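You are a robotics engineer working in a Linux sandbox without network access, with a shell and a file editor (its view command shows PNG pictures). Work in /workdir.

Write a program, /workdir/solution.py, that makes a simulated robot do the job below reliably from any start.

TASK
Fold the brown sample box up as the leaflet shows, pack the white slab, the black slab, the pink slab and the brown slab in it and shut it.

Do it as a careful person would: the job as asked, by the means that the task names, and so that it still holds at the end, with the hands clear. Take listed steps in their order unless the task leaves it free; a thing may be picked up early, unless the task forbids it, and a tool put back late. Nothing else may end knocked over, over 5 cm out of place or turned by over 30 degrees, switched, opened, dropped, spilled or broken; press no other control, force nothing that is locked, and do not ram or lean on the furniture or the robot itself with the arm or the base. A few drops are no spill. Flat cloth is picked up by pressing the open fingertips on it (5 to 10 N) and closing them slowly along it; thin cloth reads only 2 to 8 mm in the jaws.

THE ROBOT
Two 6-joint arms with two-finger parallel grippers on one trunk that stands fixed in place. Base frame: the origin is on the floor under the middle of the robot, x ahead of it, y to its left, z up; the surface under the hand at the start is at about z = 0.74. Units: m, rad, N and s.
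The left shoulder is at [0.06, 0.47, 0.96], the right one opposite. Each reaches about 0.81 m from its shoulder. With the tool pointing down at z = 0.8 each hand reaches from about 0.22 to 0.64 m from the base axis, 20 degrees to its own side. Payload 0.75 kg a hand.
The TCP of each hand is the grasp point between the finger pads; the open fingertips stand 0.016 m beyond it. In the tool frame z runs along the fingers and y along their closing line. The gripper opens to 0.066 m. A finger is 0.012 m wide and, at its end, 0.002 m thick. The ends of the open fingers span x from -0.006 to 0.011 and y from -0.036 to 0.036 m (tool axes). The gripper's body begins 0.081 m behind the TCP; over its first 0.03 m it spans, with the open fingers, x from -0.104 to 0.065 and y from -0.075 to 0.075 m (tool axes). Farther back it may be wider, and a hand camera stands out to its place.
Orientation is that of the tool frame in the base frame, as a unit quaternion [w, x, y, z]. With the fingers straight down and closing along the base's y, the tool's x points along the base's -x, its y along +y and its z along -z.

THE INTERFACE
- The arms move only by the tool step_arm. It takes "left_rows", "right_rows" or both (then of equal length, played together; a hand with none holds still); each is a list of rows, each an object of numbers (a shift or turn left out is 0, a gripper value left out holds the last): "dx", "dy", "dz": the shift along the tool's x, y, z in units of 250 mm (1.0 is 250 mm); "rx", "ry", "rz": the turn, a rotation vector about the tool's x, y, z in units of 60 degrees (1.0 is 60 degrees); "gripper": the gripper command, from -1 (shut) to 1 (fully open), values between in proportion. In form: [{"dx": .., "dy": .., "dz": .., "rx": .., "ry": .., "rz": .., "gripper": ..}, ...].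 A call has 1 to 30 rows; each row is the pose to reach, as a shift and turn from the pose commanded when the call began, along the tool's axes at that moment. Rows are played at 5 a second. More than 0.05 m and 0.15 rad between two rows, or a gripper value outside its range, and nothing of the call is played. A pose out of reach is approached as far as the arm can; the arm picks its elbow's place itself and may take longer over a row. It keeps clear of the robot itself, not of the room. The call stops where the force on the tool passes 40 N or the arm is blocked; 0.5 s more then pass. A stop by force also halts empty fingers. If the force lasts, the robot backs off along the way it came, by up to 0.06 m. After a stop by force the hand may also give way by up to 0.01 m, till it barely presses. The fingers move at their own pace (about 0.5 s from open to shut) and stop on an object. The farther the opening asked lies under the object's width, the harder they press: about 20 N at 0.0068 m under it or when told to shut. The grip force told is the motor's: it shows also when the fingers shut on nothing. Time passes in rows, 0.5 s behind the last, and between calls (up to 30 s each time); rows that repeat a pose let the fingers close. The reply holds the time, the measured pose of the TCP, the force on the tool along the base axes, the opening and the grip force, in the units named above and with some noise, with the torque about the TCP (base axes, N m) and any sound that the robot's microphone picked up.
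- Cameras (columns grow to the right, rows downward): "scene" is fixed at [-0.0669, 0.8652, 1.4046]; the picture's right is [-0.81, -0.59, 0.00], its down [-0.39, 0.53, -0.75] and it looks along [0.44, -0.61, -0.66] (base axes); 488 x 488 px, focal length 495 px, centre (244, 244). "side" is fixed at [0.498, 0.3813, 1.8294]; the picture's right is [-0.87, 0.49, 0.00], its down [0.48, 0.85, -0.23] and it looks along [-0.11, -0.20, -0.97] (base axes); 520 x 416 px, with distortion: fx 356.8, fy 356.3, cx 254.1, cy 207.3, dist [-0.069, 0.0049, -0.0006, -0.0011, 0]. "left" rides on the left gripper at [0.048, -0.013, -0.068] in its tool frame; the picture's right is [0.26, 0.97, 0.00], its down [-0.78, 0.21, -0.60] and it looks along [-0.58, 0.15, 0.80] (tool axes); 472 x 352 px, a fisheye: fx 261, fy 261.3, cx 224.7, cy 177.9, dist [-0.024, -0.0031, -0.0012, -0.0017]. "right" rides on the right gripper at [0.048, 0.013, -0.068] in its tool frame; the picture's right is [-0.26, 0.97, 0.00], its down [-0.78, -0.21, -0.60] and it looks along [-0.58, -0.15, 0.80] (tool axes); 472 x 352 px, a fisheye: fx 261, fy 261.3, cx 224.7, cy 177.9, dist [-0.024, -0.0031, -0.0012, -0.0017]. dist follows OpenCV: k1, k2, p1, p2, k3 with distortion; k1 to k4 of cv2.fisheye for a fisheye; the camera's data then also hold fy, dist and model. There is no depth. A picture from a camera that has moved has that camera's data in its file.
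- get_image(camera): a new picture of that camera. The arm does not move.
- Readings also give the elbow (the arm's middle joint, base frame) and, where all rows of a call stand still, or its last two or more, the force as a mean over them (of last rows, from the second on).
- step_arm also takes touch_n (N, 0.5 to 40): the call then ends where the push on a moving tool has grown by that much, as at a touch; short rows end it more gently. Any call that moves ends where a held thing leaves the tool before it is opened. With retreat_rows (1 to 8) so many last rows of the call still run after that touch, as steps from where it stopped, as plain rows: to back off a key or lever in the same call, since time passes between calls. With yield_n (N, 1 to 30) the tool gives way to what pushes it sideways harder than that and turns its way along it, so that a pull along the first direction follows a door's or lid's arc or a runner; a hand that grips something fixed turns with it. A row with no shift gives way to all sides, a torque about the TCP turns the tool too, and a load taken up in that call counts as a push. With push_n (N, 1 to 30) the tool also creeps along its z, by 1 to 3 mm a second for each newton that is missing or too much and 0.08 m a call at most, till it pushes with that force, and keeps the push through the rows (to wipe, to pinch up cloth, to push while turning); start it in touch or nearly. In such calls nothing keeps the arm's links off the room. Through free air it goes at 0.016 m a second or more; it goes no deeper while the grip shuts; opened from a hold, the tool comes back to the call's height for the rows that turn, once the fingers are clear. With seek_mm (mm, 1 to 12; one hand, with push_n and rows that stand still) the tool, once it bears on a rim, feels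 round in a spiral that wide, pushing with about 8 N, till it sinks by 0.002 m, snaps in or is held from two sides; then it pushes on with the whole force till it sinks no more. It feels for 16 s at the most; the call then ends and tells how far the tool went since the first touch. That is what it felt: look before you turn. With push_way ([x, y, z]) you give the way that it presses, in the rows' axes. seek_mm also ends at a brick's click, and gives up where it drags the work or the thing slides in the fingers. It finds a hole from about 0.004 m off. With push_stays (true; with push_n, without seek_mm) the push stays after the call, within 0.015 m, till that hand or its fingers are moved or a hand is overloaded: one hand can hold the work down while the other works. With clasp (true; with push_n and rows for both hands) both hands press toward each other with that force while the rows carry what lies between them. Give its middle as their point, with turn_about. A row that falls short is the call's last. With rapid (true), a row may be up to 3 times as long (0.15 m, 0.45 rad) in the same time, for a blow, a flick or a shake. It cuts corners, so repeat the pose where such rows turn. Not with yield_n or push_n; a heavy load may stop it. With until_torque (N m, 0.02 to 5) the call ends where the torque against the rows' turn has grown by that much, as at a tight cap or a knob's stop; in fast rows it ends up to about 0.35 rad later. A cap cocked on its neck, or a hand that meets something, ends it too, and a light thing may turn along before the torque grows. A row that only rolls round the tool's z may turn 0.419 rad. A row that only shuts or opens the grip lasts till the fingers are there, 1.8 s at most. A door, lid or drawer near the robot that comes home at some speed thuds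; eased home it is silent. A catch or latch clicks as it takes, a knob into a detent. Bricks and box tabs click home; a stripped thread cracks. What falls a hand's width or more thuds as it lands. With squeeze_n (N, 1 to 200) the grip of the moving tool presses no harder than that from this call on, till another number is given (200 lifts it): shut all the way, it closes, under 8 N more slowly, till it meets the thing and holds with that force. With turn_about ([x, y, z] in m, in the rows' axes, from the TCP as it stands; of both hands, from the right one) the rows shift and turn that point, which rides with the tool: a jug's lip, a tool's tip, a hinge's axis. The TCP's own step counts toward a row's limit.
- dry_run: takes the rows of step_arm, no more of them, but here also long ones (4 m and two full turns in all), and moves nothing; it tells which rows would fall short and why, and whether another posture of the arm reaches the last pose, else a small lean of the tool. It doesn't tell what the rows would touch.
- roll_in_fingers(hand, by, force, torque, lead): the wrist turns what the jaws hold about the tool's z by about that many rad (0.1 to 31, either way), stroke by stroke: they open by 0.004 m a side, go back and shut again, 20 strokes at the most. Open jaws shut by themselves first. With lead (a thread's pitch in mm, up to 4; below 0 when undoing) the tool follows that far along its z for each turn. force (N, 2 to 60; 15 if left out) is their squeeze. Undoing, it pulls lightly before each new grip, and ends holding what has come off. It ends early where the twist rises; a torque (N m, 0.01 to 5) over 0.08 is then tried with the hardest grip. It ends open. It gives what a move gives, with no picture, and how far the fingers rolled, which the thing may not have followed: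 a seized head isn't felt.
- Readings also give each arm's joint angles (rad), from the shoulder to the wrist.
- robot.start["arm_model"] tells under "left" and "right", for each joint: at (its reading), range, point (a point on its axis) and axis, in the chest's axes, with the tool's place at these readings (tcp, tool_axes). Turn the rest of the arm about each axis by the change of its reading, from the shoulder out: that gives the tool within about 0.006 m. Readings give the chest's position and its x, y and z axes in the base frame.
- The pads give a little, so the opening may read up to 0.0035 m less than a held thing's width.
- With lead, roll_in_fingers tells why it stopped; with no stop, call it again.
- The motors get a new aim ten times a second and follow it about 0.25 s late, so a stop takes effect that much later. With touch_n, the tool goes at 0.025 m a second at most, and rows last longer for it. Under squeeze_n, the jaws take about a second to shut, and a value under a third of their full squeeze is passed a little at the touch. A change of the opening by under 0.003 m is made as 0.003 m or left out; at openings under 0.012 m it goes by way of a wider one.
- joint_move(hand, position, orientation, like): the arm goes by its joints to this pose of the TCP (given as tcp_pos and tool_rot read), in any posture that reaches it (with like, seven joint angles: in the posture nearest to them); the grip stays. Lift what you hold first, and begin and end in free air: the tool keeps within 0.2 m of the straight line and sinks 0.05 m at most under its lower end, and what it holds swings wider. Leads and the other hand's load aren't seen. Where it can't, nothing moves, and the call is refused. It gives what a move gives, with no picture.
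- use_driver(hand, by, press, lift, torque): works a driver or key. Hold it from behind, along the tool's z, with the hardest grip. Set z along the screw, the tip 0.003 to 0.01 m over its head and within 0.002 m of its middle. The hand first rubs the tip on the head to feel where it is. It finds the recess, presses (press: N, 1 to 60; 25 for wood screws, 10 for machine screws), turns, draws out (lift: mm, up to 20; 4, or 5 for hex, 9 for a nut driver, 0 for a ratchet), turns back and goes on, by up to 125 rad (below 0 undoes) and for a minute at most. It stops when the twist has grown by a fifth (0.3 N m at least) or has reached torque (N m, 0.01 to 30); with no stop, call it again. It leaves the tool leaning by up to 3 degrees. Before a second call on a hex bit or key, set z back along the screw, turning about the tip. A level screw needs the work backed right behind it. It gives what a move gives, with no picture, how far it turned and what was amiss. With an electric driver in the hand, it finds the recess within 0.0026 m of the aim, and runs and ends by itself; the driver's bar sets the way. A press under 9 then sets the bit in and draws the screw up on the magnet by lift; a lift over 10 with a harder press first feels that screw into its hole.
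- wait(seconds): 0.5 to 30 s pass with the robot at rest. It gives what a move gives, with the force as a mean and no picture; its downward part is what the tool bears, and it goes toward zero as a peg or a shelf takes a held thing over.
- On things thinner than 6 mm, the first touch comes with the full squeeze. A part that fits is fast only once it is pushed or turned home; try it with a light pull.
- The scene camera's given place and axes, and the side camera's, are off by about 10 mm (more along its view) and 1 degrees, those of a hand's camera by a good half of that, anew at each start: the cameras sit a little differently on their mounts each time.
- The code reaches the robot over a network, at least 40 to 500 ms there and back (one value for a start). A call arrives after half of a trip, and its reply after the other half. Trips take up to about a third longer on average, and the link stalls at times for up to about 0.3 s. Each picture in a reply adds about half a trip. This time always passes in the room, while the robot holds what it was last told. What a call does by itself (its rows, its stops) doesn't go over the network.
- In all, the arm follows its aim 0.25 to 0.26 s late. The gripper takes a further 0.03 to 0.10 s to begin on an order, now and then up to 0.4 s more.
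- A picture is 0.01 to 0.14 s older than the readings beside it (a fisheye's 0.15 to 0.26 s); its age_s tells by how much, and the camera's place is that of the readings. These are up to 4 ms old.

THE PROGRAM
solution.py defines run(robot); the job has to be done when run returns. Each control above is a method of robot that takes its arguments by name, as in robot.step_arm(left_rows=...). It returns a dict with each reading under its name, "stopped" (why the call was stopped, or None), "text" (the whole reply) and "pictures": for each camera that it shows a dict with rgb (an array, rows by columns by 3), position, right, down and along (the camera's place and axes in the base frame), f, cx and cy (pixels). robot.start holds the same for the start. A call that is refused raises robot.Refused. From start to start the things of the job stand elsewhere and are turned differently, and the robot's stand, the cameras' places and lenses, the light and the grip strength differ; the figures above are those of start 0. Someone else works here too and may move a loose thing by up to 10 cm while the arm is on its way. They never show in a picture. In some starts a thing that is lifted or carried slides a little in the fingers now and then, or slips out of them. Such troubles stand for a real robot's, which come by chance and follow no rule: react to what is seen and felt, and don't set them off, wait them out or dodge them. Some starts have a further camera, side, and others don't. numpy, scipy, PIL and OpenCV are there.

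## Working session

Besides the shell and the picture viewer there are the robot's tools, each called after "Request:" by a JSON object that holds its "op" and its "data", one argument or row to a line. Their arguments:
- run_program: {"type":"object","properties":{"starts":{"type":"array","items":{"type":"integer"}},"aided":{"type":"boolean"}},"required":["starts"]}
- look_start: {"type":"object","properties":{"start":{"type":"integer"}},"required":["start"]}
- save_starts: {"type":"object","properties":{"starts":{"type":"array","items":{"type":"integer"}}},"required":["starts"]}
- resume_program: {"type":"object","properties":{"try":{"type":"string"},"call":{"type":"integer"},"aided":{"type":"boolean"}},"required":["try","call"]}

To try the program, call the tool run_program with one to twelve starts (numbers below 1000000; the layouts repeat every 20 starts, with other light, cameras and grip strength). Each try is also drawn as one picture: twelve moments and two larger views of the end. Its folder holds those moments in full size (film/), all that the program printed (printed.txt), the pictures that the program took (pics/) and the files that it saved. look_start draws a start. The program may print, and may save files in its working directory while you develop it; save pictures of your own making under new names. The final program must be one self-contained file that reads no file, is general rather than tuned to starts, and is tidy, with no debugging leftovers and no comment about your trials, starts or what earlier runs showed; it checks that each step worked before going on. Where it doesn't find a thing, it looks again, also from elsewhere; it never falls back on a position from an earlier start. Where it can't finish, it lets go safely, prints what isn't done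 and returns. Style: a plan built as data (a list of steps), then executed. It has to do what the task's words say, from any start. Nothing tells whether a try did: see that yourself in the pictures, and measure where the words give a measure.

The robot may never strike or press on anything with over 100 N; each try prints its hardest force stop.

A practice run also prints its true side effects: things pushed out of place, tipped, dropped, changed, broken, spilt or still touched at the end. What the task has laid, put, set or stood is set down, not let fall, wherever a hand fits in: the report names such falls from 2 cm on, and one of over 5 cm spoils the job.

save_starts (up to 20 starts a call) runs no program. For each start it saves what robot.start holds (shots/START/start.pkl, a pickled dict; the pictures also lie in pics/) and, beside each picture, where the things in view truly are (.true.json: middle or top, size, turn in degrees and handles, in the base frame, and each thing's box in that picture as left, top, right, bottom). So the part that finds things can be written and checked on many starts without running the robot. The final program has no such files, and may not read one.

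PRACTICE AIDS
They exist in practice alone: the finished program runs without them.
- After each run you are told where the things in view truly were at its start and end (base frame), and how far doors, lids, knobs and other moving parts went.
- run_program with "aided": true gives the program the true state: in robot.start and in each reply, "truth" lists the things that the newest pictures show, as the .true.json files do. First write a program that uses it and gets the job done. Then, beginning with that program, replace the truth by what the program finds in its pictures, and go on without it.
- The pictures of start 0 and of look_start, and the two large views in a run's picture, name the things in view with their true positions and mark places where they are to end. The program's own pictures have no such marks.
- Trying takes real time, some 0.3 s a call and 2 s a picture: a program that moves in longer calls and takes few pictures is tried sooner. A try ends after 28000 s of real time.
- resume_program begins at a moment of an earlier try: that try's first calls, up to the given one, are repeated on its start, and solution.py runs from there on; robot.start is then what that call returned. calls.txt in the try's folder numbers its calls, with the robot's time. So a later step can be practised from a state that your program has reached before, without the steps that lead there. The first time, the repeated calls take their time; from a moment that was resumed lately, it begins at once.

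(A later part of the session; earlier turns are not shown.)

```bash
cd /workdir/src; cat b_motion.py g_work.py h_job.py i_plan.py
```

```text
# ---------------------------------------------------------------- moving

TIP, TIP_X, OPEN = 0.016, 0.0027, 0.066
# How far each joint rests from its command (rad): at no load, and more for each m of the links' levers.
SAG = np.array([[0, -0.0017, -0.002, -0.0004, -0.0005, -0.001], [0, -0.0214, -0.0073, -0.08, -0.025, 0]])
FRICTION = np.array([[0.0025, 0.0085, 0.0059, 0.0015, 0.004, 0.0033], [0, 0.0112, 0.002, 0, 0, 0]])
LINK_WEIGHTS = np.array([[0, 1, 0, 0, 0, 0], [0, 1, 1, 0, 0, 0], [0, 1.3, 1.3, 1.3, 1.3, 0]])
STIFFNESS = np.array([80.0, 180.0, 330.0, 20.0, 50.0, 20.0])
ROW_KEYS = ("dx", "dy", "dz", "rx", "ry", "rz")
FINGERS = np.array([(TIP_X, y, TIP) for y in (-0.003, 0.003)] + list(product((-0.02, 0.025), (-0.021, 0.021), [-0.04])))
GRIPPER = np.array([(0.06, 0, -0.06)] + list(product((-0.104, 0.065), (-0.075, 0.075), (-0.081, -0.111))))
NEAREST_X, PLATFORM_TOP, FARTHEST_X = 0.188, 0.868, 0.575

# A pose of the tool, with the jaws' gap and the force that the fingertips are to press down with.
Pose = namedtuple("Pose", "p R gap press", defaults=(0.0,))
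# Poses to pass through: the longest step and turn per row, the squeeze, whether the jaws are to wait for the arm,
# and the range that the gap has to lie in afterwards.
Move = namedtuple("Move", "path step turn squeeze in_step holds", defaults=(0.025, 0.11, 200, False, None))
Row = namedtuple("Row", "q gap press side command")


def between(a, b, step, angle):
    """Poses from a to b, without a."""
    w = rotvec(b.R @ a.R.T)
    n = max(1, math.ceil(max(np.linalg.norm(b.p - a.p) / step, np.linalg.norm(w) / angle,
                             abs(b.press - a.press) / 5) - 1e-6))
    return [Pose(a.p + (b.p - a.p) * s, rot(w * s) @ a.R, a.gap + (b.gap - a.gap) * s,
                 a.press + (b.press - a.press) * s) for s in np.arange(1, n + 1) / n]


def hull(pose):
    """Points round the gripper, the two fingertips first."""
    return np.vstack([FINGERS + np.sign(FINGERS) * EY * pose.gap / 2, GRIPPER]) @ pose.R.T + pose.p


def on_platform(pose):
    """How far the gripper would reach into the robot's own platform."""
    x, _, z = hull(pose).T
    return max(0, np.max(np.minimum(NEAREST_X - x, PLATFORM_TOP - z)))


def cramped(pose):
    """How far the gripper would reach into the table, or into where the leaflet may stand."""
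    x, y, z = hull(pose).T
    return max(0, TABLE + 0.003 - z[2:].min(), np.max(np.minimum(x - FARTHEST_X - 0.35 * (z - TABLE), y + 0.03)))


def levers(hand, q):
    """The weighted levers of upper arm, forearm and hand about each joint."""
    p, _, points, axes = chain(hand, q)
    middles = (points[1:4] + np.vstack([points[2:4], p])) / 2
    return np.sum(np.cross(axes, points - middles[:, None])[..., 2] * LINK_WEIGHTS, 0)


class Arm:
    """One arm's aim, and the command that makes its soft joints come to rest on that aim."""

    def __init__(self, hand, reply, world):
        self.hand, self.world = hand, world
        self.read(reply)
        self.bias = np.zeros((2, 6))
        self.last = self.row(Row(self.q, self.gap, 0.0, np.zeros(6), None), self.q, self.gap, 0.0)

    def read(self, reply):
        self.q = joints_of(reply, self.hand)
        self.gap = reply[self.hand + "_finger_gap"]

    def pose_at(self, q, gap, press=0.0):
        """Where the tool truly is when the joints read q."""
        error = self.world.x[self.hand]
        p, R = fk(self.hand, q + error[:6])
        return Pose(p + error[6:9], R, gap, press)

    @property
    def aim(self):
        return self.pose_at(*self.last[:3])

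    def postures(self, pose):
        error = self.world.x[self.hand]
        return [q - error[:6] for q in ik(self.hand, pose.p - error[6:9], pose.R)]

    def solve(self, pose, near):
        q = min(self.postures(pose), key=lambda q: np.sum(wrapped(q - near) ** 2), default=None)
        if q is None:
            raise Failed("the %s hand cannot reach %s" % (self.hand, pose.p.round(3)))
        return near + wrapped(q - near)

    def bend(self, pose, q):
        """The joints that come nearest to the pose with the forearm's roll as it is in q."""
        q, free, weight = q.copy(), [0, 1, 2, 4, 5], np.array([100.0] * 3 + [1.0] * 3)
        for _ in range(5):
            here = self.pose_at(q, pose.gap)
            miss = np.r_[pose.p - here.p, rotvec(pose.R @ here.R.T)] * weight
            q[free] += np.linalg.lstsq(jacobian(self.hand, q)[:, free] * weight[:, None], miss, rcond=None)[0]
        return q

    def follow(self, poses, start):
        """The joints along the poses; where the wrist comes straight, it passes through instead of whirling."""
        qs = [start]
        for pose in poses:
            qs.append(self.solve(pose, qs[-1]))
        bends = np.array(qs)[:, 4]
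        if np.abs(bends).min() > 0.13 and bends[0] * bends[-1] > 0:
            return qs[1:]
        end = min(self.postures(poses[-1]), key=lambda q: abs(wrapped(q[3] - start[3])))
        roll = wrapped(end[3] - start[3]) * np.clip(abs(end[4]) / 0.1 - 1, 0, 1)
        share = np.cumsum([np.linalg.norm(a[:3] - b[:3]) + 1e-6 for a, b in zip(qs, qs[1:])])
        qs = [start]
        for pose, s in zip(poses, share / share[-1]):
            qs.append(self.bend(pose, np.r_[qs[-1][:3], start[3] + roll * s, qs[-1][4:]]))
        return qs[1:]

    def track(self, move, pose, q):
        """The poses and joints of a move's rows, spaced more closely if a joint would have to hurry."""
        def spaced(factor):
            poses = [p for a, b in zip([pose] + move.path, move.path)
                     for p in between(a, b, move.step / factor, move.turn / factor)]
            return poses, self.follow(poses, q)

        poses, qs = spaced(1)
        hurry = np.abs(np.diff([q] + qs, axis=0)).max() / 0.25
        return (poses, qs) if hurry < 1 else spaced(min(4, 2 * hurry))

    def awkwardness(self, moves, start):
        """How badly the moves suit the arm when it begins them in this posture."""
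        poses, qs = [moves[0].path[0]], [start]
        try:
            for move in moves:
                more_poses, more_qs = self.track(move, poses[-1], qs[-1])
                poses, qs = poses + more_poses, qs + more_qs
        except Failed:
            return math.inf
        qs = np.array(qs)
        if leeway(qs) < 0.03:
            return math.inf
        astray = max(np.linalg.norm(self.pose_at(q, 0).R - pose.R) for q, pose in zip(qs, poses))
        barred = max(on_platform(Pose(*fk(self.hand, q), pose.gap)) for q, pose in zip(qs, poses))
        return (2000 * barred + 100 * max(map(cramped, poses)) + 10 * astray + 5 * max(0, 0.3 - leeway(qs))
                + 2 * max(0, 0.35 - np.abs(qs[:, 4]).min()) + 5 * max(0, 0.5 - qs[:, 2].min())
                + 0.2 * np.abs(qs[:, 3]).max() + 0.1 * np.abs(qs[:, 5]).max())

    def easiest(self, scripts, easy=0.0):
        """The awkwardness, index and first posture of the first easy list of moves, or else of the easiest."""
        best = (math.inf, None, None)
        for index, moves in enumerate(scripts):
            for q in self.postures(moves[0].path[0]):
                best = min(best, (self.awkwardness(moves, q), index, q), key=lambda option: option[0])
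            if best[0] < easy:
                break
        return best

    def row(self, last, q, gap, press):
        side = np.clip(last.side + (q - last.q) / 0.002, -1, 1)
        load = jacobian(self.hand, q).T @ np.r_[-EZ, np.cross(fk(self.hand, q)[1][:, 2] * TIP, -EZ)] * press
        lever = levers(self.hand, q)
        sag, friction = self.bias + [SAG[0] + SAG[1] * lever, FRICTION[0] + FRICTION[1] * np.abs(lever)]
        return Row(q, gap, press, side, fk(self.hand, q + sag + friction * side + load / STIFFNESS))

    def rows(self, move):
        rows = [self.last]
        for pose, q in zip(*self.track(move, self.aim, self.last.q)):
            old = rows[-1]
            for count in range(max(1, math.ceil(np.abs(q - old.q).max() / 0.25)), 100):
                new = [old]
                for s in np.arange(1, count + 1) / count:
                    new.append(self.row(new[-1], *(a + (b - a) * s for a, b in zip(old, (q, pose.gap, pose.press)))))
                if all(np.linalg.norm(a.command[0] - b.command[0]) < 0.04
                       and np.linalg.norm(rotvec(a.command[1] @ b.command[1].T)) < 0.14 for a, b in zip(new, new[1:])):
                    break
            rows += new[1:]
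        if move.in_step:
            return [row._replace(gap=before.gap) for before, row in zip(rows, rows[1:] + rows[-1:])]
        return rows[1:]

    def trim(self, gain=0.25):
        """In free air: learns what is left between aim and reading, for the way that each joint has just gone."""
        left = np.clip(self.last.q - self.q, -0.02, 0.02) * (np.abs(self.last.side) > 0.9)
        self.bias = self.bias + gain / 2 * np.array([left, left * self.last.side])


class Body:
    """Moves the arms."""

    def __init__(self, robot, world):
        self.robot, self.reply = robot, robot.start
        self.arms = {hand: Arm(hand, robot.start, world) for hand in HANDS}

    def call(self, control, **arguments):
        try:
            self.reply = getattr(self.robot, control)(**arguments)
        except self.robot.Refused as refusal:
            raise Failed(str(refusal))
        for arm in self.arms.values():
            arm.read(self.reply)
        return self.reply

    def play(self, hand, move):
        """Makes the move; it has failed if the arm is stopped or the jaws do not hold what they should."""
        arm = self.arms[hand]
        rows, restarts = arm.rows(move), 0
        while rows:
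            p0, R0 = arm.last.command
            part = [dict(zip(ROW_KEYS, np.r_[R0.T @ (p - p0) / 0.25, rotvec(R0.T @ R) / math.radians(60)].tolist()),
                         gripper=float(np.clip(2 * gap / OPEN - 1, -1, 1))) for _, gap, _, _, (p, R) in rows[:30]]
            reply = self.call("step_arm", squeeze_n=move.squeeze, **{hand + "_rows": part})
            short = re.search(r"out of reach.*", reply["text"])
            trouble = reply["stopped"] or (short and short.group(0))
            found = re.search(r"row (\d+)", reply["stopped"] or "")
            done = min(int(found.group(1)), len(part)) if found else len(part)
            arm.last, rows = rows[done - 1], rows[done - bool(trouble):]
            if trouble:
                arm.last = arm.last._replace(q=arm.q, press=0.0, command=pose_of(reply, hand))
                restarts += 1
                if "left the tool" not in trouble or restarts > 4 or move.holds and arm.gap < move.holds[0]:
                    raise Failed(trouble)
        if move.holds and not move.holds[0] < arm.gap < move.holds[1]:
            raise Failed("the %s hand's jaws stand at %.1f mm" % (hand, arm.gap * 1000))

    def home_in(self, hand):
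        """In free air: corrects the command till the readings show the fingertips at their aim."""
        arm = self.arms[hand]
        aim = arm.aim
        for _ in range(4):
            if np.linalg.norm(hull(arm.pose_at(arm.q, aim.gap))[:2] - hull(aim)[:2], axis=1).max() < 0.001:
                break
            arm.trim(0.9)
            arm.last = arm.last._replace(q=arm.q)
            self.play(hand, Move([aim]))

    def travel(self, hand, q):
        """Goes through free air to a posture, straight in the joints."""
        arm = self.arms[hand]
        row = arm.row(arm.last, q, arm.last.gap, 0.0)
        reply = self.call("joint_move", hand=hand, position=row.command[0].tolist(),
                          orientation=np.roll(Rotation.from_matrix(row.command[1]).as_quat(), 1).tolist(),
                          like=np.insert(q * SIGNS[hand], 2, 0).tolist())
        arm.last = row
        if reply["stopped"] or np.abs(wrapped(arm.q - q)).max() > 0.3:
            arm.last = row._replace(q=arm.q, command=pose_of(reply, hand) if reply["stopped"] else row.command)
            raise Failed(reply["stopped"] or "the %s arm took another posture" % hand)


# ---------------------------------------------------------------- carrying scripts out

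DOWN = np.diag([-1.0, 1.0, -1.0])
LOW_THINGS = 0.775
HIGH = {"left": Pose(np.array([0.33, 0.28, 1.06]), Ry(0.25) @ DOWN, OPEN),
        "right": Pose(np.array([0.33, -0.30, 1.0]), DOWN, OPEN)}


class Worker:
    """Takes the hands to where scripts begin, and plays the scripts."""

    def __init__(self, robot):
        self.world = World()
        self.body = Body(robot, self.world)
        self.arms = self.body.arms
        self.doubts = []

    def picture(self, camera):
        picture = self.body.robot.get_image(camera=camera)["pictures"][camera]
        return View(camera, picture, *((self.arms[camera].q, self.arms[camera].gap) if camera in HANDS else ()))

    def box_points(self):
        """Points of the box, and of the other shapes that it may have till it has been seen again."""
        return np.vstack([carry(shape.frames, MARK)[::3] for shape in [self.world.box] + self.doubts])

    def clearance(self, pose, box_points):
        """How far the gripper is above everything that stands on the table."""
        points = hull(pose)
        near = np.linalg.norm(points[:, None, :2] - box_points[:, :2], axis=2) < 0.07
        return min(np.min(points[:, 2] - np.where(near, box_points[:, 2], LOW_THINGS).max(1).clip(LOW_THINGS)),
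                   0.1 - 50 * max(cramped(pose), on_platform(pose)))

    def route(self, hand, q):
        """The lowest poses over the hand and over the posture q that a straight way in the joints joins freely."""
        arm, box_points = self.arms[hand], self.box_points()
        ends = []
        for start in (arm.last.q, q):
            poses, qs = [arm.pose_at(start, arm.last.gap)], [start]
            for _ in range(14):
                pose = raised(poses[-1], 0.02)
                while not arm.postures(pose):
                    pose = pose._replace(p=pose.p + 0.005 * unit(SHOULDER[hand] - pose.p + HAND * pose.R[:, 2]))
                poses.append(pose)
            lowest = next((i for i, pose in enumerate(poses) if self.clearance(pose, box_points) > 0.02), 14)
            ends.append([(pose, arm.follow(poses[:i + 1], start)[-1]) for i, pose in enumerate(poses) if i >= lowest])
        ways = []
        for (i, (up, qa)), (j, (over, qb)) in product(*(list(enumerate(end))[::2] for end in ends)):
            if leeway(np.array([qa, qb])) > 0.02:
                free = min(self.clearance(arm.pose_at(between_q, OPEN), box_points)
                           for between_q in np.linspace(qa, qb, 13))
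                ways.append((max(0, 0.02 - free) * 1000 + i + j, up, qb))
                if ways[-1][0] == 0:
                    break
        if not ways:
            raise Failed("the %s hand has no way there" % hand)
        return min(ways, key=lambda way: way[0])[1:]

    def reach(self, hand, pose, q):
        """Up, across and down to the pose, in the posture q."""
        arm = self.arms[hand]
< truncated lines 305-402 >
            self.go("left", [HIGH["left"]])
        raise Lost("the flat box is not to be seen")

    def find_box(self, guesses):
        """From high up, finds roughly where the box stands; returns the guesses of its shape, moved there."""
        world = self.world
        self.doubts = [guess.changed(place=guess.place + (x, y, 0))
                       for guess in guesses[:2] for x, y in product((-0.05, 0.05), repeat=2)] + guesses
        self.go("left", [HIGH["left"]])
        views, middle, found = [self.picture("scene"), self.picture("left")], np.mean([g.place for g in guesses], 0), []
        for guess in guesses[:2]:
            world.box = guess
            found.append((world.search(views, middle, 0.18, 0.8, 0.01, 0.06), world.x["box"]))
        return [guess.changed(place=max(found, key=lambda f: f[0])[1]) for guess in guesses]

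    def survey(self, guesses, loose=(), sure=True):
        """Looks at the box from all round and fits its place and shape."""
        middle = np.mean([np.mean(PANELS[name][3], 0)[1] for name in loose or ["base"]])
        for least in (0.82, 0.75, 0.6):
            self.doubts = guesses = guesses if sure else self.find_box(guesses)
            self.world.box = guesses[0]
            target = guesses[0].point(0, np.clip(0.8 * middle, -0.04, 0.2), 0.02 + 0.05 * (middle > 0.15))
            views = [self.view_of("left", target, heading) for heading in HEADINGS]
            if self.world.settle(views, guesses, loose).share > least:
                self.doubts = []
                return views
            sure = False
        raise Lost("the box is not to be seen")

    def look_closely(self):
        """From just before a script begins: whether the box is still there."""
        world, box = self.world, self.world.box
        fit = world.fit([self.picture("left")], {"box": (box.place, (0.002, 0.002, 0.01))}, (8, 5, 3, 2))
        there = fit.share > 0.55 and math.dist(box.place[:2], world.x["box"][:2]) < 0.008
        if not there:
            world.box = box
        return there

    # ------------------------------------------------------------ folding

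    def fold(self, scripts, loose, leave, sprung_back=None):
        """Carries out, with the left hand, the one of the scripts that suits it, and looks at the outcome.
        `sprung_back` holds the angles that the creases go to where the fold does not hold."""
        scripts = [partial(script, s=s, place=leave) for script in scripts for s in (1, -1)]
        was = self.world.box
        index, q = self.choose("left", [script(was)[0] for script in scripts])
        first = scripts[index](was)[0][0].path[0]
        try:
            self.reach("left", first, q)
            if not self.look_closely() and not self.moved:
                raise Failed("the box is not where it was")
        except Failed:
            self.survey([was], sure=False)
            self.moved = math.dist(was.place[:2], self.world.x["box"][:2]) < 0.005
            raise
        self.moved, was = False, self.world.box
        moves, after = scripts[index](was)
        undone = was.changed(sprung_back or {})
        try:
            self.play("left", moves)
        except Failed:
            self.survey([undone, after, was], loose, sure=False)
            raise
        self.survey([after, undone.changed(place=after.place)], loose)

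    def slide(self, place):
        sides = [partial(drag_by_side, sx=sx) for sx in (1, -1) if self.world.box.angles[named("side", sx)] > 60]
        self.fold(sides or [drag_blank], (), place)

    def put_in_place(self, place):
        """Slides the box to where a step needs it, if it stands far from there."""
        off = self.world.x["box"] - place
        if math.hypot(*off[:2]) > 0.022 or abs(off[2]) > 0.12:
            self.slide(place)

    def effort(self, sx):
        """How awkward it is to lift and bend this side where the box stands."""
        lifted = self.world.box.changed({named("side", sx): 22})
        lifts = [lift_side(lifted, s, None, sx)[0] for s in (1, -1)]
        folds = [raise_side(lifted, s, None, sx, lean)[0] for s in (1, -1) for lean in (0, 15, -15)]
        return max(self.arms["left"].easiest(lifts)[0], self.arms["left"].easiest(folds)[0])

    def lift(self, step, leave, sx):
        if self.effort(sx) > 3:
            self.put_in_place(step.place)
        self.fold([partial(lift_side, sx=sx)], [named("side", sx)], leave)

    def stand_up(self, step, leave, sx, script):
        try:
            self.fold([partial(script, sx=sx, lean=lean) for lean in (0, 15, -15)], [named("side", sx)], leave)
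        except NoRoom:
            self.slide(step.place)
            raise

    def bend(self, step, leave, scripts, loose, sprung_back=None):
        self.put_in_place(step.place)
        try:
            self.fold(scripts, loose, leave, sprung_back=sprung_back)
        except NoRoom:
            self.slide(step.place)
            raise

    def lock(self, step, leave):
        self.bend(step, leave, [fold_inner_wall], ["front", "rim", "inner"], {"front": 48, "rim": 43, "inner": 20})
        if self.world.box.angles["front"] > 80:
            self.world.box = self.world.box.changed(LOCKED)

    def is_bent(self, **least):
        return all(self.world.box.angles[name] > angle for name, angle in least.items())

    # ------------------------------------------------------------ packing

    def find_slabs(self, step, leave):
        """Finds the slabs on their board, and on them the errors of the right arm and its camera."""
        world, views = self.world, []
        self.go("left", [HIGH["left"]])
        world.x["right"] = np.zeros(11)
        for x, y, heading in ((0.31, -0.10, 0.9), (0.33, -0.10, 0.0), (0.36, -0.23, -0.2)):
            self.go("right", [Pose(np.array([x, y, 1.0]), Rz(heading) @ DOWN, OPEN)])
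            views.append(self.picture("right"))
        world.learn_mount(views)
        found = {name: max((world.spot_slab(view, name, (0.47, -0.15), 0.25) for view in views), key=lambda f: f[0])[1]
                 for name in SLABS}
        middle = np.median(list(found.values()), 0)
        for heading, lean in ((0.9, -0.25), (-0.6, -0.1), (0.2, -0.45)):
            R = Rz(heading) @ Ry(lean) @ DOWN
            p = flat(middle, BOARD) - 0.17 * R @ unit([-0.25, 0, 1])
            self.go("right", [Pose(p + k * (HIGH["right"].p - p), R, OPEN) for k in (0, 0.2, 0.4, 0.6)])
            views.append(self.picture("right"))
        world.learn_mount(views)
        world.x.update(found)
        priors = {name: (place.copy(), (0.05, 0.05, 0.3, 0.0005)) for name, place in found.items()}
        fit = world.fit(views[1:], dict(priors, right=(0, ARM_SPREAD)), (24, 16, 12, 8, 5, 3, 2))
        if fit.share < 0.6:
            for name in SLABS:
                del world.x[name]
            raise Failed("the slabs are not clearly seen")
        return fit

    def knows_slabs(self):
        return all(name in self.world.x for name in SLABS)

    def see_slab(self, hand, name):
        """Looks for the slab round the place where it should be; returns how far it lies from there."""
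        world, view, old = self.world, self.picture(hand), self.world.x[name]
        score, place = world.spot_slab(view, name, old, 0.12, old[3])
        if score < 0.25:
            raise Failed("the %s slab is not where it should be" % name)
        world.x[name] = np.r_[place[:2], old[2] + wrapped(place[2] - old[2], math.pi), old[3]]
        world.fit([view], {name: (world.x[name].copy(), (0.02, 0.02, 0.2, 0.005))})
        return math.dist(old[:2], world.x[name][:2])

    def seek_slab(self, name, places):
        """Looks for a slab round each of the places in turn, from higher up and from two sides."""
        world = self.world
        for place in places:
            hand, other = HANDS if place[1] > 0.03 else HANDS[::-1]
            self.go(other, [HIGH[other]])
            views = [self.view_of(hand, flat(place, TABLE), heading + 0.7 * SIGNS[hand][0], 0.17)
                     for heading in (-0.6, 0.6)]
            score, found = max((world.spot_slab(view, name, place, 0.16, TABLE + CARD) for view in views),
                               key=lambda f: f[0])
            if score > 0.3:
                world.x[name] = found
                if world.fit(views, {name: (found.copy(), (0.02, 0.02, 0.2, 0.01))}).share > 0.4:
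                    return
        raise Lost("the %s slab is not to be seen" % name)

    def carry_slab(self, hand, name, goal, clear):
        """Takes a slab to the goal, and sees that it lies there."""
        world, arm, origin = self.world, self.arms[hand], self.world.x[name]
        grips = [(goal + (0, 0, half, 0), dict(clear=clear, s=s, lean=lean, roll=roll))
                 for lean, roll in LEANS[hand] for s in (1, -1) for half in (0, math.pi)]
        index, q = self.choose(hand, (take_slab(origin, **way) + set_slab(end, **way) for end, way in grips), 1.2)
        goal, way = grips[index]
        try:
            self.reach(hand, take_slab(origin, **way)[0].path[0], q)
            if self.see_slab(hand, name) > 0.015:
                return self.carry_slab(hand, name, goal, clear)
            origin = world.x[name]
            try:
                for move in take_slab(origin, **way) + set_slab(goal, **way):
                    self.body.play(hand, move)
            except Failed:
                if SLAB_HELD[0] < arm.gap < SLAB_HELD[1]:
                    self.play(hand, [Move([raised(arm.aim, 0.02)])] + set_slab(origin, **way))
                else:
                    self.let_go(hand)
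                raise
            world.x[name] = goal
            self.see_slab(hand, name)
        except Failed:
            self.seek_slab(name, [arm.aim.p, origin, goal])
            raise

    def fetch(self, step, leave, name):
        """The right hand sets the slab down within the left hand's reach."""
        self.go("right", [HIGH["right"]])
        self.survey([self.world.box])
        self.put_in_place(step.place)
        self.go("left", [HIGH["left"]])
        self.carry_slab("right", name, np.array([*RELAY, 0, TABLE]), 0.783)

    def is_fetched(self, name):
        return self.world.x[name][1] > RELAY[1] - 0.04

    def pack(self, step, leave, name):
        self.go("right", [HIGH["right"]])
        self.survey([self.world.box])
        box = self.world.box
        self.carry_slab("left", name, np.r_[box.point(*SLABS[name].bed)[:2], box.place[2], TABLE + CARD], 0.812)
        if math.dist(self.world.box.own(self.world.x[name]), SLABS[name].bed) < 0.015:
            self.packed.add(name)

    def is_packed(self, name):
        return name in self.packed

    def shut(self, step, leave):
        self.survey([self.world.box], ["back", "lid", "flap"])
        self.bend(step, leave, [shut_lid], ["back", "lid"], {"back": 48, "lid": 54})


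# ---------------------------------------------------------------- the plan

# A step: its stage, its title, where the box is to stand for it, how it is done, and how it is told that it is done.
Step = namedtuple("Step", "stage title place do done")
TRIES = 6


def bent(crease, least):
    return partial(Job.is_bent, **{crease: least})


def bending(stage, title, place, scripts, creases, least):
    """A step that is done when the first of its creases stands at more than the least angle."""
    return Step(stage, title, place, partial(Job.bend, scripts=scripts, loose=creases), bent(creases[0], least))


def plan():
    """The job in the leaflet's order."""
    steps, where = [], {-1: "near", 1: "far"}
    for sx in (1, -1):
        side = named("side", sx)
        steps += [Step("sides", "lift the %s side" % where[sx], SIDE_PLACE[sx], partial(Job.lift, sx=sx),
                       bent(side, 14))]
        steps += [Step("sides", "%s the %s side up" % (verb, where[sx]), SIDE_PLACE[sx],
                       partial(Job.stand_up, sx=sx, script=script), bent(side, least))
                  for verb, script, least in (("bend", raise_side, 31), ("fold", fold_side, 68))]
    for sx, (sy, ear) in product((-1, 1), ((-1, "front ear"), (1, "back ear"))):
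        steps += [bending("ears", "fold the %s %s in" % (where[sx], ear), EAR_PLACE[sx],
                          [partial(fold_ear, sx=sx, sy=sy)], [named(ear, sx)], 65 + 10 * sy)]
    steps += [
        bending("front", "lift the front wall", FRONT_PLACE, [partial(lift_front, sx=sx) for sx in (-1, 1)], ["front"], 17),
        bending("front", "raise the front wall", FRONT_PLACE, [raise_front], ["front"], 41),
        bending("front", "fold the wall top over", FRONT_PLACE, [fold_rim], ["rim", "front"], 25),
        Step("front", "fold the inner wall down", FRONT_PLACE, Job.lock, bent("front", 80)),
        bending("back", "raise the back wall", FRONT_PLACE, [raise_back], ["back", "lid"], 13),
        Step("back", "press the tabs home", LID_PLACE[1], partial(Job.bend, scripts=[press_rim], loose=["back", "lid"]),
             bent("rim", 84))]
    steps += [bending("lid", "raise the %s wing" % where[sx], LID_PLACE[sx], [partial(raise_wing, sx=sx)],
                      [named("wing", sx)], 33) for sx in (1, -1)]
    steps += [bending("lid", "fold the flap in", LID_PLACE[-1], [raise_flap], ["flap"], 40)]
    steps += [bending("lid", "fold the %s wing in" % where[sx], LID_PLACE[sx], [partial(overfold, sx=sx)],
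                      [named("wing", sx)], 83) for sx in (-1, 1)]
    steps += [Step("slabs", "find the slabs", PACK_PLACE, Job.find_slabs, Job.knows_slabs)]
    for name in SLABS:
        steps += [Step(name, "fetch the %s slab" % name, PACK_PLACE, partial(Job.fetch, name=name),
                       partial(Job.is_fetched, name=name)),
                  Step(name, "pack the %s slab" % name, PACK_PLACE, partial(Job.pack, name=name),
                       partial(Job.is_packed, name=name))]
    return steps + [Step("shut", "shut the lid", PACK_PLACE, Job.shut, partial(Job.is_bent, back=75, lid=82))]


def execute(job, steps):
    """Stage by stage, takes up the first step that is not done; `steps` keeps what remains."""
    tries = Counter()
    while steps:
        stage = [step for step in steps if step.stage == steps[0].stage]
        step = next((step for step in stage if not step.done(job)), None)
        if step is None:
            del steps[:len(stage)]
            continue
        tries[step.title] += 1
        if tries[step.title] > TRIES:
            raise Failed("could not %s" % step.title)
        try:
            step.do(job, step, (steps[steps.index(step) + 1:] or [step])[0].place)
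        except Failed as trouble:
            print("Trouble at '%s': %s" % (step.title, trouble))


def run(robot):
    job, steps = Job(robot), plan()
    try:
        job.find_blank()
        execute(job, steps)
        print("The box is folded, packed and shut.")
    except (Failed, Lost) as trouble:
        print("Stopped: %s. Not done: %s." % (trouble, "; ".join(step.title for step in steps)))
```

```bash
cd /workdir/src; cat dev.py mk.sh b.py ../lg.sh; cat c_box.py
```

```text
# ================= development harness (not part of the final program)
import pickle, base64, time, traceback
np.set_printoptions(linewidth=200, suppress=True, precision=1)
TRUE = {'left side': 'side-', 'right side': 'side+', 'left front ear': 'front ear-', 'right front ear': 'front ear+', 'left back ear': 'back ear-', 'right back ear': 'back ear+',
        'front wall': 'front', 'wall top': 'rim', 'inner wall': 'inner', 'back wall': 'back', 'lid': 'lid', 'lid flap': 'flap', 'left lid wing': 'wing-', 'right lid wing': 'wing+'}
ABBR = {'side-': 'S-', 'side+': 'S+', 'front ear-': 'FE-', 'front ear+': 'FE+', 'back ear-': 'BE-', 'back ear+': 'BE+', 'front': 'F', 'rim': 'R', 'inner': 'I', 'back': 'B', 'lid': 'L', 'flap': 'FL', 'wing-': 'W-', 'wing+': 'W+'}
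class Spy:
    def __init__(self, robot):
        self.r, self.n, self.start, self.Refused, self.truth, self.heard = robot, 0, robot.start, robot.Refused, {}, ''
        self.note(robot.start)
    def note(self, r):
        self.truth.update({t['name']: t for t in r.get('truth', [])})
        self.heard += ' '.join(re.findall(r'heard: .*', r.get('text', '')))
        if r.get('stopped') and LOG: log('  STOP@%d' % self.n, r['stopped'][:110])
    def __getattr__(self, k):
        f = getattr(self.r, k)
        def call(*a, **kw):
            r = f(*a, **kw); self.n += 1; self.note(r); return r
        return call
LOG = open('log.txt', 'w') if 'run' in globals() and not globals().get('OFFLINE') else None
def log(*a):
    LOG.write(' '.join(map(str, a)) + '\n'); LOG.flush()
class Dev(Job):
    KEEP = ('moved', 'packed', 'doubts_')
    def __init__(self, robot):
        super().__init__(Spy(robot)); self.spy = self.body.robot; self.nsaved = 0; self.shown = {}; self.gauge = None; self.title = 'start'; self.t0 = time.time(); self.doubts_ = None
        play = self.body.play
        def logged(hand, move):
            try: play(hand, move)
            finally:
                note(hand, 'in' if self.inside else 'free')
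                if self.inside: self.say('  .', hand)
        self.joint_log = []; travel = self.body.travel
        def note(hand, kind):
            a = self.arms[hand]; self.joint_log.append((hand, kind, self.title, a.last.q.copy(), a.last.side.copy(), a.last.press, a.bias.copy(), a.q.copy(), a.gap, tuple(a.last.command)))
        def travelled(hand, q): travel(hand, q); note(hand, 'travel')
        self.body.play = logged; self.body.travel = travelled; self.inside = False
        if STATE:
            d = pickle.loads(base64.b64decode(STATE))
            self.spy.n, self.gauge = d['n'], d['gauge']; self.spy.truth = {**d['truth'], **self.spy.truth}
            self.world.x.update(d['x']); self.world.mount = d['mount']
            for k, v in d.get('more', {}).items(): setattr(self, k, v)
            for h, a in self.arms.items(): a.bias, a.last = d['arms'][h][0], Row(*d['arms'][h][1])
    def mark(self):
        pickle.dump(dict(n=self.spy.n, gauge=self.gauge, truth=self.spy.truth, x=self.world.x, mount=self.world.mount, more={k: getattr(self, k, None) for k in self.KEEP},
                         arms={h: (a.bias, tuple(a.last)) for h, a in self.arms.items()}), open('mark_%d.pkl' % self.spy.n, 'wb'))
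    def play(self, hand, moves):
        self.inside = True
        try: super().play(hand, moves)
        finally: self.inside = False
    def tplace(self):
        b = self.spy.truth['brown sample box']; return np.array([b['centre'][0], b['centre'][1], math.radians(b['yaw'])])
    def tangles(self):
        return {n: self.spy.truth['brown sample box ' + k]['now'] for k, n in TRUE.items() if 'brown sample box ' + k in self.spy.truth}
    def tbox(self):
        if 'brown sample box' not in self.spy.truth: return None
        if self.gauge is None: self.gauge = self.tplace(), self.world.x['box'].copy()
        t0, b0 = self.gauge
        return self.world.box.changed(self.tangles(), b0 + np.r_[(Rz(b0[2] - t0[2]) @ flat(self.tplace() - t0))[:2], (self.tplace() - t0)[2]])
    def say(self, tag, hand='left'):
        a = self.arms[hand]; s = ''
        if 'brown sample box' in self.spy.truth:
            b = self.spy.truth['brown sample box']; A = self.tangles()
            s = 'box %d,%d y%d' % (*(np.array(b['centre'][:2]) * 1000).round(), b['yaw']) + (' t%d' % b['tilt'] if b['tilt'] else '')
            s += ''.join(' %s=%.0f' % (ABBR[k], v) for k, v in A.items() if abs(v - self.shown.get(k, 0)) > 2.5)
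            self.shown.update({k: v for k, v in A.items() if abs(v - self.shown.get(k, 0)) > 2.5})
        if tag == '  .': tag += ' e%s F%s g%.1f' % (((a.pose_at(a.q, 0).p - a.aim.p) * 1000).round().astype(int), np.round(self.body.reply[hand + '_wrist_force']).astype(int), a.gap * 1000) + ('/%d' % g if (g := self.body.reply[hand + '_grasp_force']) > 3 else '')
        log(tag, '|', s, self.spy.heard); self.spy.heard = ''
    def keep(self, tag, views, **more):
        t = self.tbox(); self.nsaved += 1
        pickle.dump(dict(tag=tag, title=self.title, views=[(v.name, v.lens, v.joints, v.gap) for v in views], x={k: x.copy() for k, x in self.world.x.items()}, mount=dict(self.world.mount),
                         true=t and (t.place, t.angles), truth=dict(self.spy.truth), **more), open('views_%03d.pkl' % self.nsaved, 'wb'))
    def picture(self, camera):
        v = super().picture(camera); self.recent = (getattr(self, 'recent', []) + [v])[-8:]; return v
    def survey(self, guesses, loose=(), sure=True):
        settle = self.world.settle
        def watched(views, guesses, loose):
            fit = settle(views, guesses, loose); b, t = self.world.box, self.tbox()
            self.keep('survey', views, guesses=[(g.place, g.angles) for g in guesses], loose=list(loose))
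            self.say('  survey#%d q%.2f %s' % (self.nsaved, fit.share, ' '.join('%s%.0f' % (ABBR[k], b.angles[k]) for k in loose)) + (' d%s %s' % (((b.place - t.place) * [1000, 1000, 57]).round().astype(int),
                     ' '.join('%s%+.0f' % (ABBR[k], b.angles[k] - t.angles[k]) for k in CREASES if abs(b.angles[k] - t.angles[k]) > 4)) if t else ''))
            return fit
        self.world.settle = watched
        try: return super().survey(guesses, loose, sure)
        finally: del self.world.settle
    def find_box(self, guesses):
        g = super().find_box(guesses); t = self.tbox(); self.keep('find', self.recent[-2:], guesses=[(g.place, g.angles) for g in guesses])
        self.say('  find#%d %s' % (self.nsaved, t and (g[0].place - t.place) * [1000, 1000, 57])); return g
    def look_closely(self):
        o = self.world.x['box'].copy(); r = super().look_closely(); r2 = (self.world.x['box'] - o) * [1000, 1000, 57]; self.keep('standoff', self.recent[-1:]); self.say('  standoff#%d %s %s q%.2f' % (self.nsaved, r, r2, self.world.tally([self.world.match(self.recent[-1], 'box', 2)]).share)); return r
    def slab(self, name):
        t = self.spy.truth.get(name + ' slab')
        return '%s est %s' % (name, self.world.x[name] * [1000, 1000, 57.3, 1000]) + (' true %s y%d t%d' % (np.array(t['centre']) * 1000, t['yaw'], t['tilt']) if t else '')
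    def see_slab(self, hand, name):
        old = self.world.x[name].copy()
        try: return super().see_slab(hand, name)
        finally: self.keep('see', self.recent[-1:], name=name, old=old); self.say('  see#%d %s %s' % (self.nsaved, hand, self.slab(name)))
    def seek_slab(self, name, places):
        try: return super().seek_slab(name, places)
        finally: self.keep('seek', self.recent[-2:], name=name); self.say('  seek#%d %s' % (self.nsaved, self.slab(name)))
def run(robot):
    W = Dev(robot); steps = plan()
    def wrap(step):
        def do(job, step_, leave):
            W.title = step.title; W.mark(); log('== %s (mark %d, %.0f s)' % (step.title, W.spy.n, time.time() - W.t0))
            try: return step.do(job, step, leave)
            except Failed as e: log('  FAILED', e); raise Failed('@%d ' % W.spy.n + str(e)[-90:])
            finally:
                if step.stage == 'slabs' and W.knows_slabs(): W.keep('slabs', W.recent[-6:]); [log('  ', W.slab(k)) for k in SLABS]
        return step._replace(do=do)
    try:
        if not STATE:
            fit = W.find_blank(); W.tbox(); W.keep('blank', W.recent[-7:]); W.say('calib %.2f %s efforts %.1f %.1f' % (fit.share, W.world.x['left'] * 1000, W.effort(1), W.effort(-1)))
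        steps = [wrap(s) for s in plan()]
        steps = steps[:next((i + 1 for i, s in enumerate(steps) if s.title == UNTIL), len(steps))]
        execute(W, steps); print('DONE', end=' ')
    except (Failed, Lost) as e: print('STOPPED', e)
    except Exception: print(traceback.format_exc()[-900:])
    pickle.dump(W.joint_log, open('joints.pkl', 'wb')); W.picture('scene'); W.say('end'); print('%d calls %.0f s' % (W.spy.n, time.time() - W.t0))
UNTIL = None
#!/bin/bash
# mk.sh 'python body' [run mark]
cd /workdir/src
echo "$1" > x_exp.py
python3 b.py x_exp.py $2 $3
import sys,glob,base64,pickle,py_compile,os
# usage: b.py exp.py [run mark]   |   b.py final
os.chdir('/workdir/src')
src=''.join(open(f).read() for f in sorted(glob.glob('[a-z]_*.py')) if not f.startswith(('t_','x_')))
if sys.argv[1]!='final':
    state=None
    if len(sys.argv)>2:
        f=sorted(glob.glob('../runs/*%s*/mark_%s.pkl'%(sys.argv[2],sys.argv[3])))[-1]
        raw=open(f,'rb').read(); state=base64.b64encode(raw); print(f.split('/')[2],'call',pickle.loads(raw)['n'])
    src+='\nSTATE = %r\n'%state+open('dev.py').read()+open(sys.argv[1]).read()
open('../solution.py','w').write(src)
py_compile.compile('../solution.py',doraise=True)
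#!/bin/bash
# lg.sh [run] [from title]
cd /workdir/runs; r=$(ls -d *${1:-_start}* | tail -1); echo $r
awk -v t="${2:-==}" 'index($0,t){p=1} p' $r/log.txt | grep -v "standoff.*True" | cut -c1-170


# ---------------------------------------------------------------- the blank

CARD = 0.003


def both(half):
    return half + [(-x, y) for x, y in half[::-1]]


def build_panels():
    """name: (parent, a point of its crease, the way out from the crease, outline), all in the flat blank."""
    panels = {
        "base": (None, (0, 0), (0, 1), both([(.0915, -.0965), (.0915, .0965)])),
        "front": ("base", (0, -.0965), (0, -1), both([(.0915, -.1476), (.0915, -.0965)])),
        "rim": ("front", (0, -.1476), (0, -1), both([(.088, -.1544), (.088, -.1476)])),
        "inner": ("rim", (0, -.1544), (0, -1), both([(.085, -.2035), (.0865, -.1544)])),
        "back": ("base", (0, .0965), (0, 1), both([(.088, .0965), (.088, .147)])),
        "lid": ("back", (0, .147), (0, 1), both([(.0868, .147), (.0868, .3295)])),
        "flap": ("lid", (0, .3295), (0, 1), both([(.082, .3295), (.070, .373)])),
    }
    for mark, s in (("+", 1), ("-", -1)):
        def mine(outline, t=1):
            return [(s * x, t * y) for x, y in outline][::s * t]
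        panels["side" + mark] = ("base", (s * .0915, 0), (s, 0),
                                 mine([(.0915, -.0933), (.1418, -.0933), (.1418, .0933), (.0915, .0933)]))
        for name, t in (("front ear", -1), ("back ear", 1)):
            panels[name + mark] = ("side" + mark, (s * .117, t * .0933), (0, t),
                                   mine([(.095, .0933), (.140, .0933), (.140, .135), (.130, .152), (.095, .152)], t))
        panels["wing" + mark] = ("lid", (s * .0868, .24), (s, 0),
                                 mine([(.0868, .153), (.106, .162), (.120, .178), (.130, .200), (.130, .3075),
                                       (.0868, .3245)]))
    return panels


PANELS = build_panels()
NAMES = list(PANELS)
CREASES = NAMES[1:]
# The creases that the tabs of the inner wall lock.
LOCKED = {"front": 90, "rim": 76, "inner": 103, "side+": 89, "side-": 89, "front ear+": 90, "front ear-": 90}


def fold(place, angles):
    """For each panel (R, t) that takes a point of the flat blank's middle plane to where it is now."""
    frames = {"base": (Rz(place[2]), np.array([place[0], place[1], TABLE + CARD / 2]))}
    for name in CREASES:
        parent, point, out, _ = PANELS[name]
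        turn = Rx(angles[name] * out[1]) if out[1] else Ry(-angles[name] * out[0])
        R, t = frames[parent]
        frames[name] = (R @ turn, t + R @ (flat(point) - turn @ flat(point)))
    return frames


class Shape:
    """The box at a place (x, y, turn) with its creases at given angles. Its own Y points to the lid."""

    def __init__(self, place, angles):
        self.place, self.angles = np.array(place, float), dict(angles)
        self.frames = fold(place, {name: math.radians(angle) for name, angle in angles.items()})

    def changed(self, angles=(), place=None):
        return Shape(self.place if place is None else place, {**self.angles, **dict(angles)})

    def may_give(self, name):
        """Whether a crease can shift by itself: it is not locked, and its panel does not lie flat on the table."""
        if name in LOCKED and self.angles["front"] > 80 or name == "base":
            return False
        return self.angles[name] > 5 or self.may_give(PANELS[name][0])

    def way(self, X, Y, Z=0.0):
        return Rz(self.place[2]) @ np.array([X, Y, Z], float)

    def point(self, X, Y, Z=0.0):
        return flat(self.place, TABLE) + self.way(X, Y, Z)

    def own(self, point):
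        """A point's X and Y."""
        return (flat(point) - flat(self.place)) @ Rz(self.place[2])[:, :2]

    def on(self, name, spot):
        R, t = self.frames[name]
        return R @ flat(spot) + t

    def crease(self, name):
        """A point of the crease, and the axis that folds it further."""
        parent, point, out, _ = PANELS[name]
        return self.on(parent, point), self.frames[parent][0] @ np.cross(flat(out), EZ)


def edge_marks(spacing=0.007):
    """Points along all cuts and creases: place, direction, panel, and whether it is on a crease."""
    def on_crease(name, a, b):
        _, point, out, _ = PANELS[name]
        return all(abs(np.dot(np.subtract(c, point), out)) < 1e-4 for c in (a, b))

    marks = []
    for index, (name, (parent, _, _, outline)) in enumerate(PANELS.items()):
        for a, b in zip(outline, outline[1:] + outline[:1]):
            if any(PANELS[child][0] == name and on_crease(child, a, b) for child in CREASES):
                continue
            count = int(math.dist(a, b) / spacing)
            for i in range(count):
                marks.append((flat(a) + (flat(b) - flat(a)) * (i + 0.5) / count, unit(flat(b) - flat(a)), index,
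                              parent is not None and on_crease(name, a, b)))
    return [np.array(column) for column in zip(*marks)]


MARK, MARK_ALONG, MARK_PANEL, MARK_CREASE = edge_marks()


def carry(frames, points, directions=False):
    R, t = (np.array(part)[MARK_PANEL] for part in zip(*(frames[name] for name in NAMES)))
    return np.einsum("nij,nj->ni", R, points) + (0 if directions else t)


def first_hit(frames, eye, points):
    """How far along the way from the eye to each point (1 at the point) a panel comes first."""
    nearest = np.full(len(points), np.inf)
    for name, (R, t) in frames.items():
        start, way = (eye - t) @ R, (points - eye) @ R
        share = -start[2] / np.where(np.abs(way[:, 2]) < 1e-9, 1e-9, way[:, 2])
        spot = start[:2] + way[:, :2] * share[:, None]
        corners = np.array(PANELS[name][3])
        side, off = np.roll(corners, -1, 0) - corners, spot[:, None] - corners
        inside = np.all(side[:, 0] * off[..., 1] - side[:, 1] * off[..., 0] >= 0, axis=1) & (share > 0)
        nearest = np.where(inside, np.minimum(nearest, share), nearest)
    return nearest


# ---------------------------------------------------------------- the slabs
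# A slab's place is (x, y, turn of its short side, height of its foot).

SLAB_SIZE, BOARD = np.array([0.050, 0.070, 0.020]), 0.749
# A slab's tints against the table's; the weights of the first two that set it apart from what it lies on;
# and its bed in the box.
Slab = namedtuple("Slab", "look apart bed")
SLABS = {"white": Slab((-0.11, -0.22, 0.25, 0.03), (4.8, -7.2), (0.036, 0.043)),
         "black": Slab((-0.11, -0.25, -1.0, 0.005), (4.0, -6.0), (-0.036, 0.043)),
         "pink": Slab((0.08, -0.18, -0.03, 0.03), (3.2, -4.4), (0.036, -0.037)),
         "brown": Slab((0.2, 0.02, -0.48, 0.005), (5.0, -3.0), (-0.036, -0.037))}
LOOK_SPREAD = (0.07, 0.11, 0.35, 0.015)


def slab_marks():
    """Points along the twelve edges, and the normals of the two faces that meet at each."""
    marks = []
    for axis, s, t in product(range(3), (-1, 1), (-1, 1)):
        along, a, b = np.roll(np.eye(3), -axis, 0)
        count = round(SLAB_SIZE[axis] / 0.006)
        for share in (np.arange(count) + 1) / (count + 1) - 0.5:
            marks.append(((along * share + (s * a + t * b + EZ) / 2) * SLAB_SIZE, (s * a, t * b)))
    return [np.array(column) for column in zip(*marks)]


SLAB_MARK, SLAB_FACES = slab_marks()


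def on_slab(place, points):
    return points @ Rz(place[2]).T + flat(place, place[3])
```

Request:
{"op": "resume_program", "data": {
  "try": "051_start0",
  "call": 424,
  "aided": true
}}

```text
start 0: the program ran to its end; ended at 790 s after 29 calls; force stops 1, the hardest at 40 N; side effects: none; picture: runs/060_start0/film.png
truly, at the start (base frame, m): brown sample box middle [0.43, 0.306, 0.741], turned 2.0 degrees; white slab middle [0.488, -0.065, 0.759], turned -152.0 degrees; brown sample box inside top [0.43, 0.307, 0.743], turned 2.0 degrees; black slab middle [0.407, -0.104, 0.759], turned -157.0 degrees; pink slab middle [0.534, -0.159, 0.759], turned -155.0 degrees; brown slab middle [0.453, -0.198, 0.759], turned -150.0 degrees; brown sample box left front ear middle [0.317, 0.18, 0.741], turned to -0.0 degrees (shut 90.0, open 0.0); sample job board middle [0.47, -0.131, 0.744], turned -154.0 degrees; brown sample box wall top middle [0.435, 0.155, 0.741], turned to -0.0 degrees (shut 90.0, open 0.0); brown sample box front wall middle [0.434, 0.184, 0.741], turned to -0.0 degrees (shut 90.0, open 0.0); brown sample box inner wall middle [0.435, 0.126, 0.741], turned to 0.0 degrees (shut 90.0, open 0.0); brown sample box left side middle [0.313, 0.302, 0.741], turned to 0.0 degrees (shut 90.0, open 0.0); brown sample box right front ear middle [0.551, 0.187, 0.741], turned to -0.0 degrees (shut 90.0, open 0.0); brown sample box left back ear middle [0.309, 0.424, 0.741], turned to 0.0 degrees (shut 90.0, open 0.0); brown sample box right side middle [0.547, 0.31, 0.741], turned to 0.0 degrees (shut 90.0, open 0.0); brown sample box back wall middle [0.426, 0.428, 0.741], turned to -0.0 degrees (shut 90.0, open 0.0)
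truly, at the end (base frame, m): brown sample box middle [0.363, 0.369, 0.742], turned -2.0 degrees; white slab middle [0.488, -0.065, 0.759], turned -152.0 degrees; brown sample box inside top [0.363, 0.371, 0.743], turned -2.0 degrees; black slab middle [0.407, -0.104, 0.759], turned -157.0 degrees; pink slab middle [0.534, -0.159, 0.759], turned -155.0 degrees; brown slab middle [0.453, -0.198, 0.759], turned -150.0 degrees; brown sample box inner wall middle [0.359, 0.245, 0.811], turned to 5.9 degrees (shut 90.0, open 0.0); brown sample box right front ear middle [0.427, 0.268, 0.772], turned to 78.1 degrees (shut 90.0, open 0.0); brown sample box wall top middle [0.358, 0.239, 0.783], turned to 49.6 degrees (shut 90.0, open 0.0); brown sample box front wall middle [0.359, 0.255, 0.761], turned to 48.0 degrees (shut 90.0, open 0.0); brown sample box right side middle [0.459, 0.366, 0.767], turned to 79.8 degrees (shut 90.0, open 0.0); brown sample box left front ear middle [0.289, 0.27, 0.773], turned to 74.9 degrees (shut 90.0, open 0.0); brown sample box left side middle [0.265, 0.372, 0.766], turned to 76.0 degrees (shut 90.0, open 0.0); brown sample box right back ear middle [0.434, 0.464, 0.772], turned to 81.0 degrees (shut 90.0, open 0.0); brown sample box left back ear middle [0.295, 0.468, 0.773], turned to 81.4 degrees (shut 90.0, open 0.0); box leaflet middle [0.717, 0.309, 0.873], turned -97.0 degrees
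truly, parts that move: brown sample box left front ear turns from 90 (shut) to 0 (open) degrees: -0 at the start, -0 to 119.3 on the way, 74.9 at the end; brown sample box wall top turns from 90 (shut) to 0 (open) degrees: -0 at the start, -0 to 86.8 on the way, 49.6 at the end; brown sample box front wall turns from 90 (shut) to 0 (open) degrees: -0 at the start, -0 to 91.3 on the way, 48 at the end; brown sample box inner wall turns from 90 (shut) to 0 (open) degrees: 0 at the start, 0 to 19.1 on the way, 5.9 at the end; brown sample box left side turns from 90 (shut) to 0 (open) degrees: 0 at the start, 0 to 91.6 on the way, 76 at the end; brown sample box right front ear turns from 90 (shut) to 0 (open) degrees: -0 at the start, -0 to 112.1 on the way, 78.1 at the end; brown sample box left back ear turns from 90 (shut) to 0 (open) degrees: 0 at the start, 0 to 81.5 on the way, 81.4 at the end; brown sample box right side turns from 90 (shut) to 0 (open) degrees: 0 at the start, 0 to 89.4 on the way, 79.8 at the end
Trouble at 'fold the inner wall down': @452 at 40 N (the readings are from after the stop); the commanded pose is now the measured one
STOPPED could not fold the inner wall down
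453 calls 69 s
```

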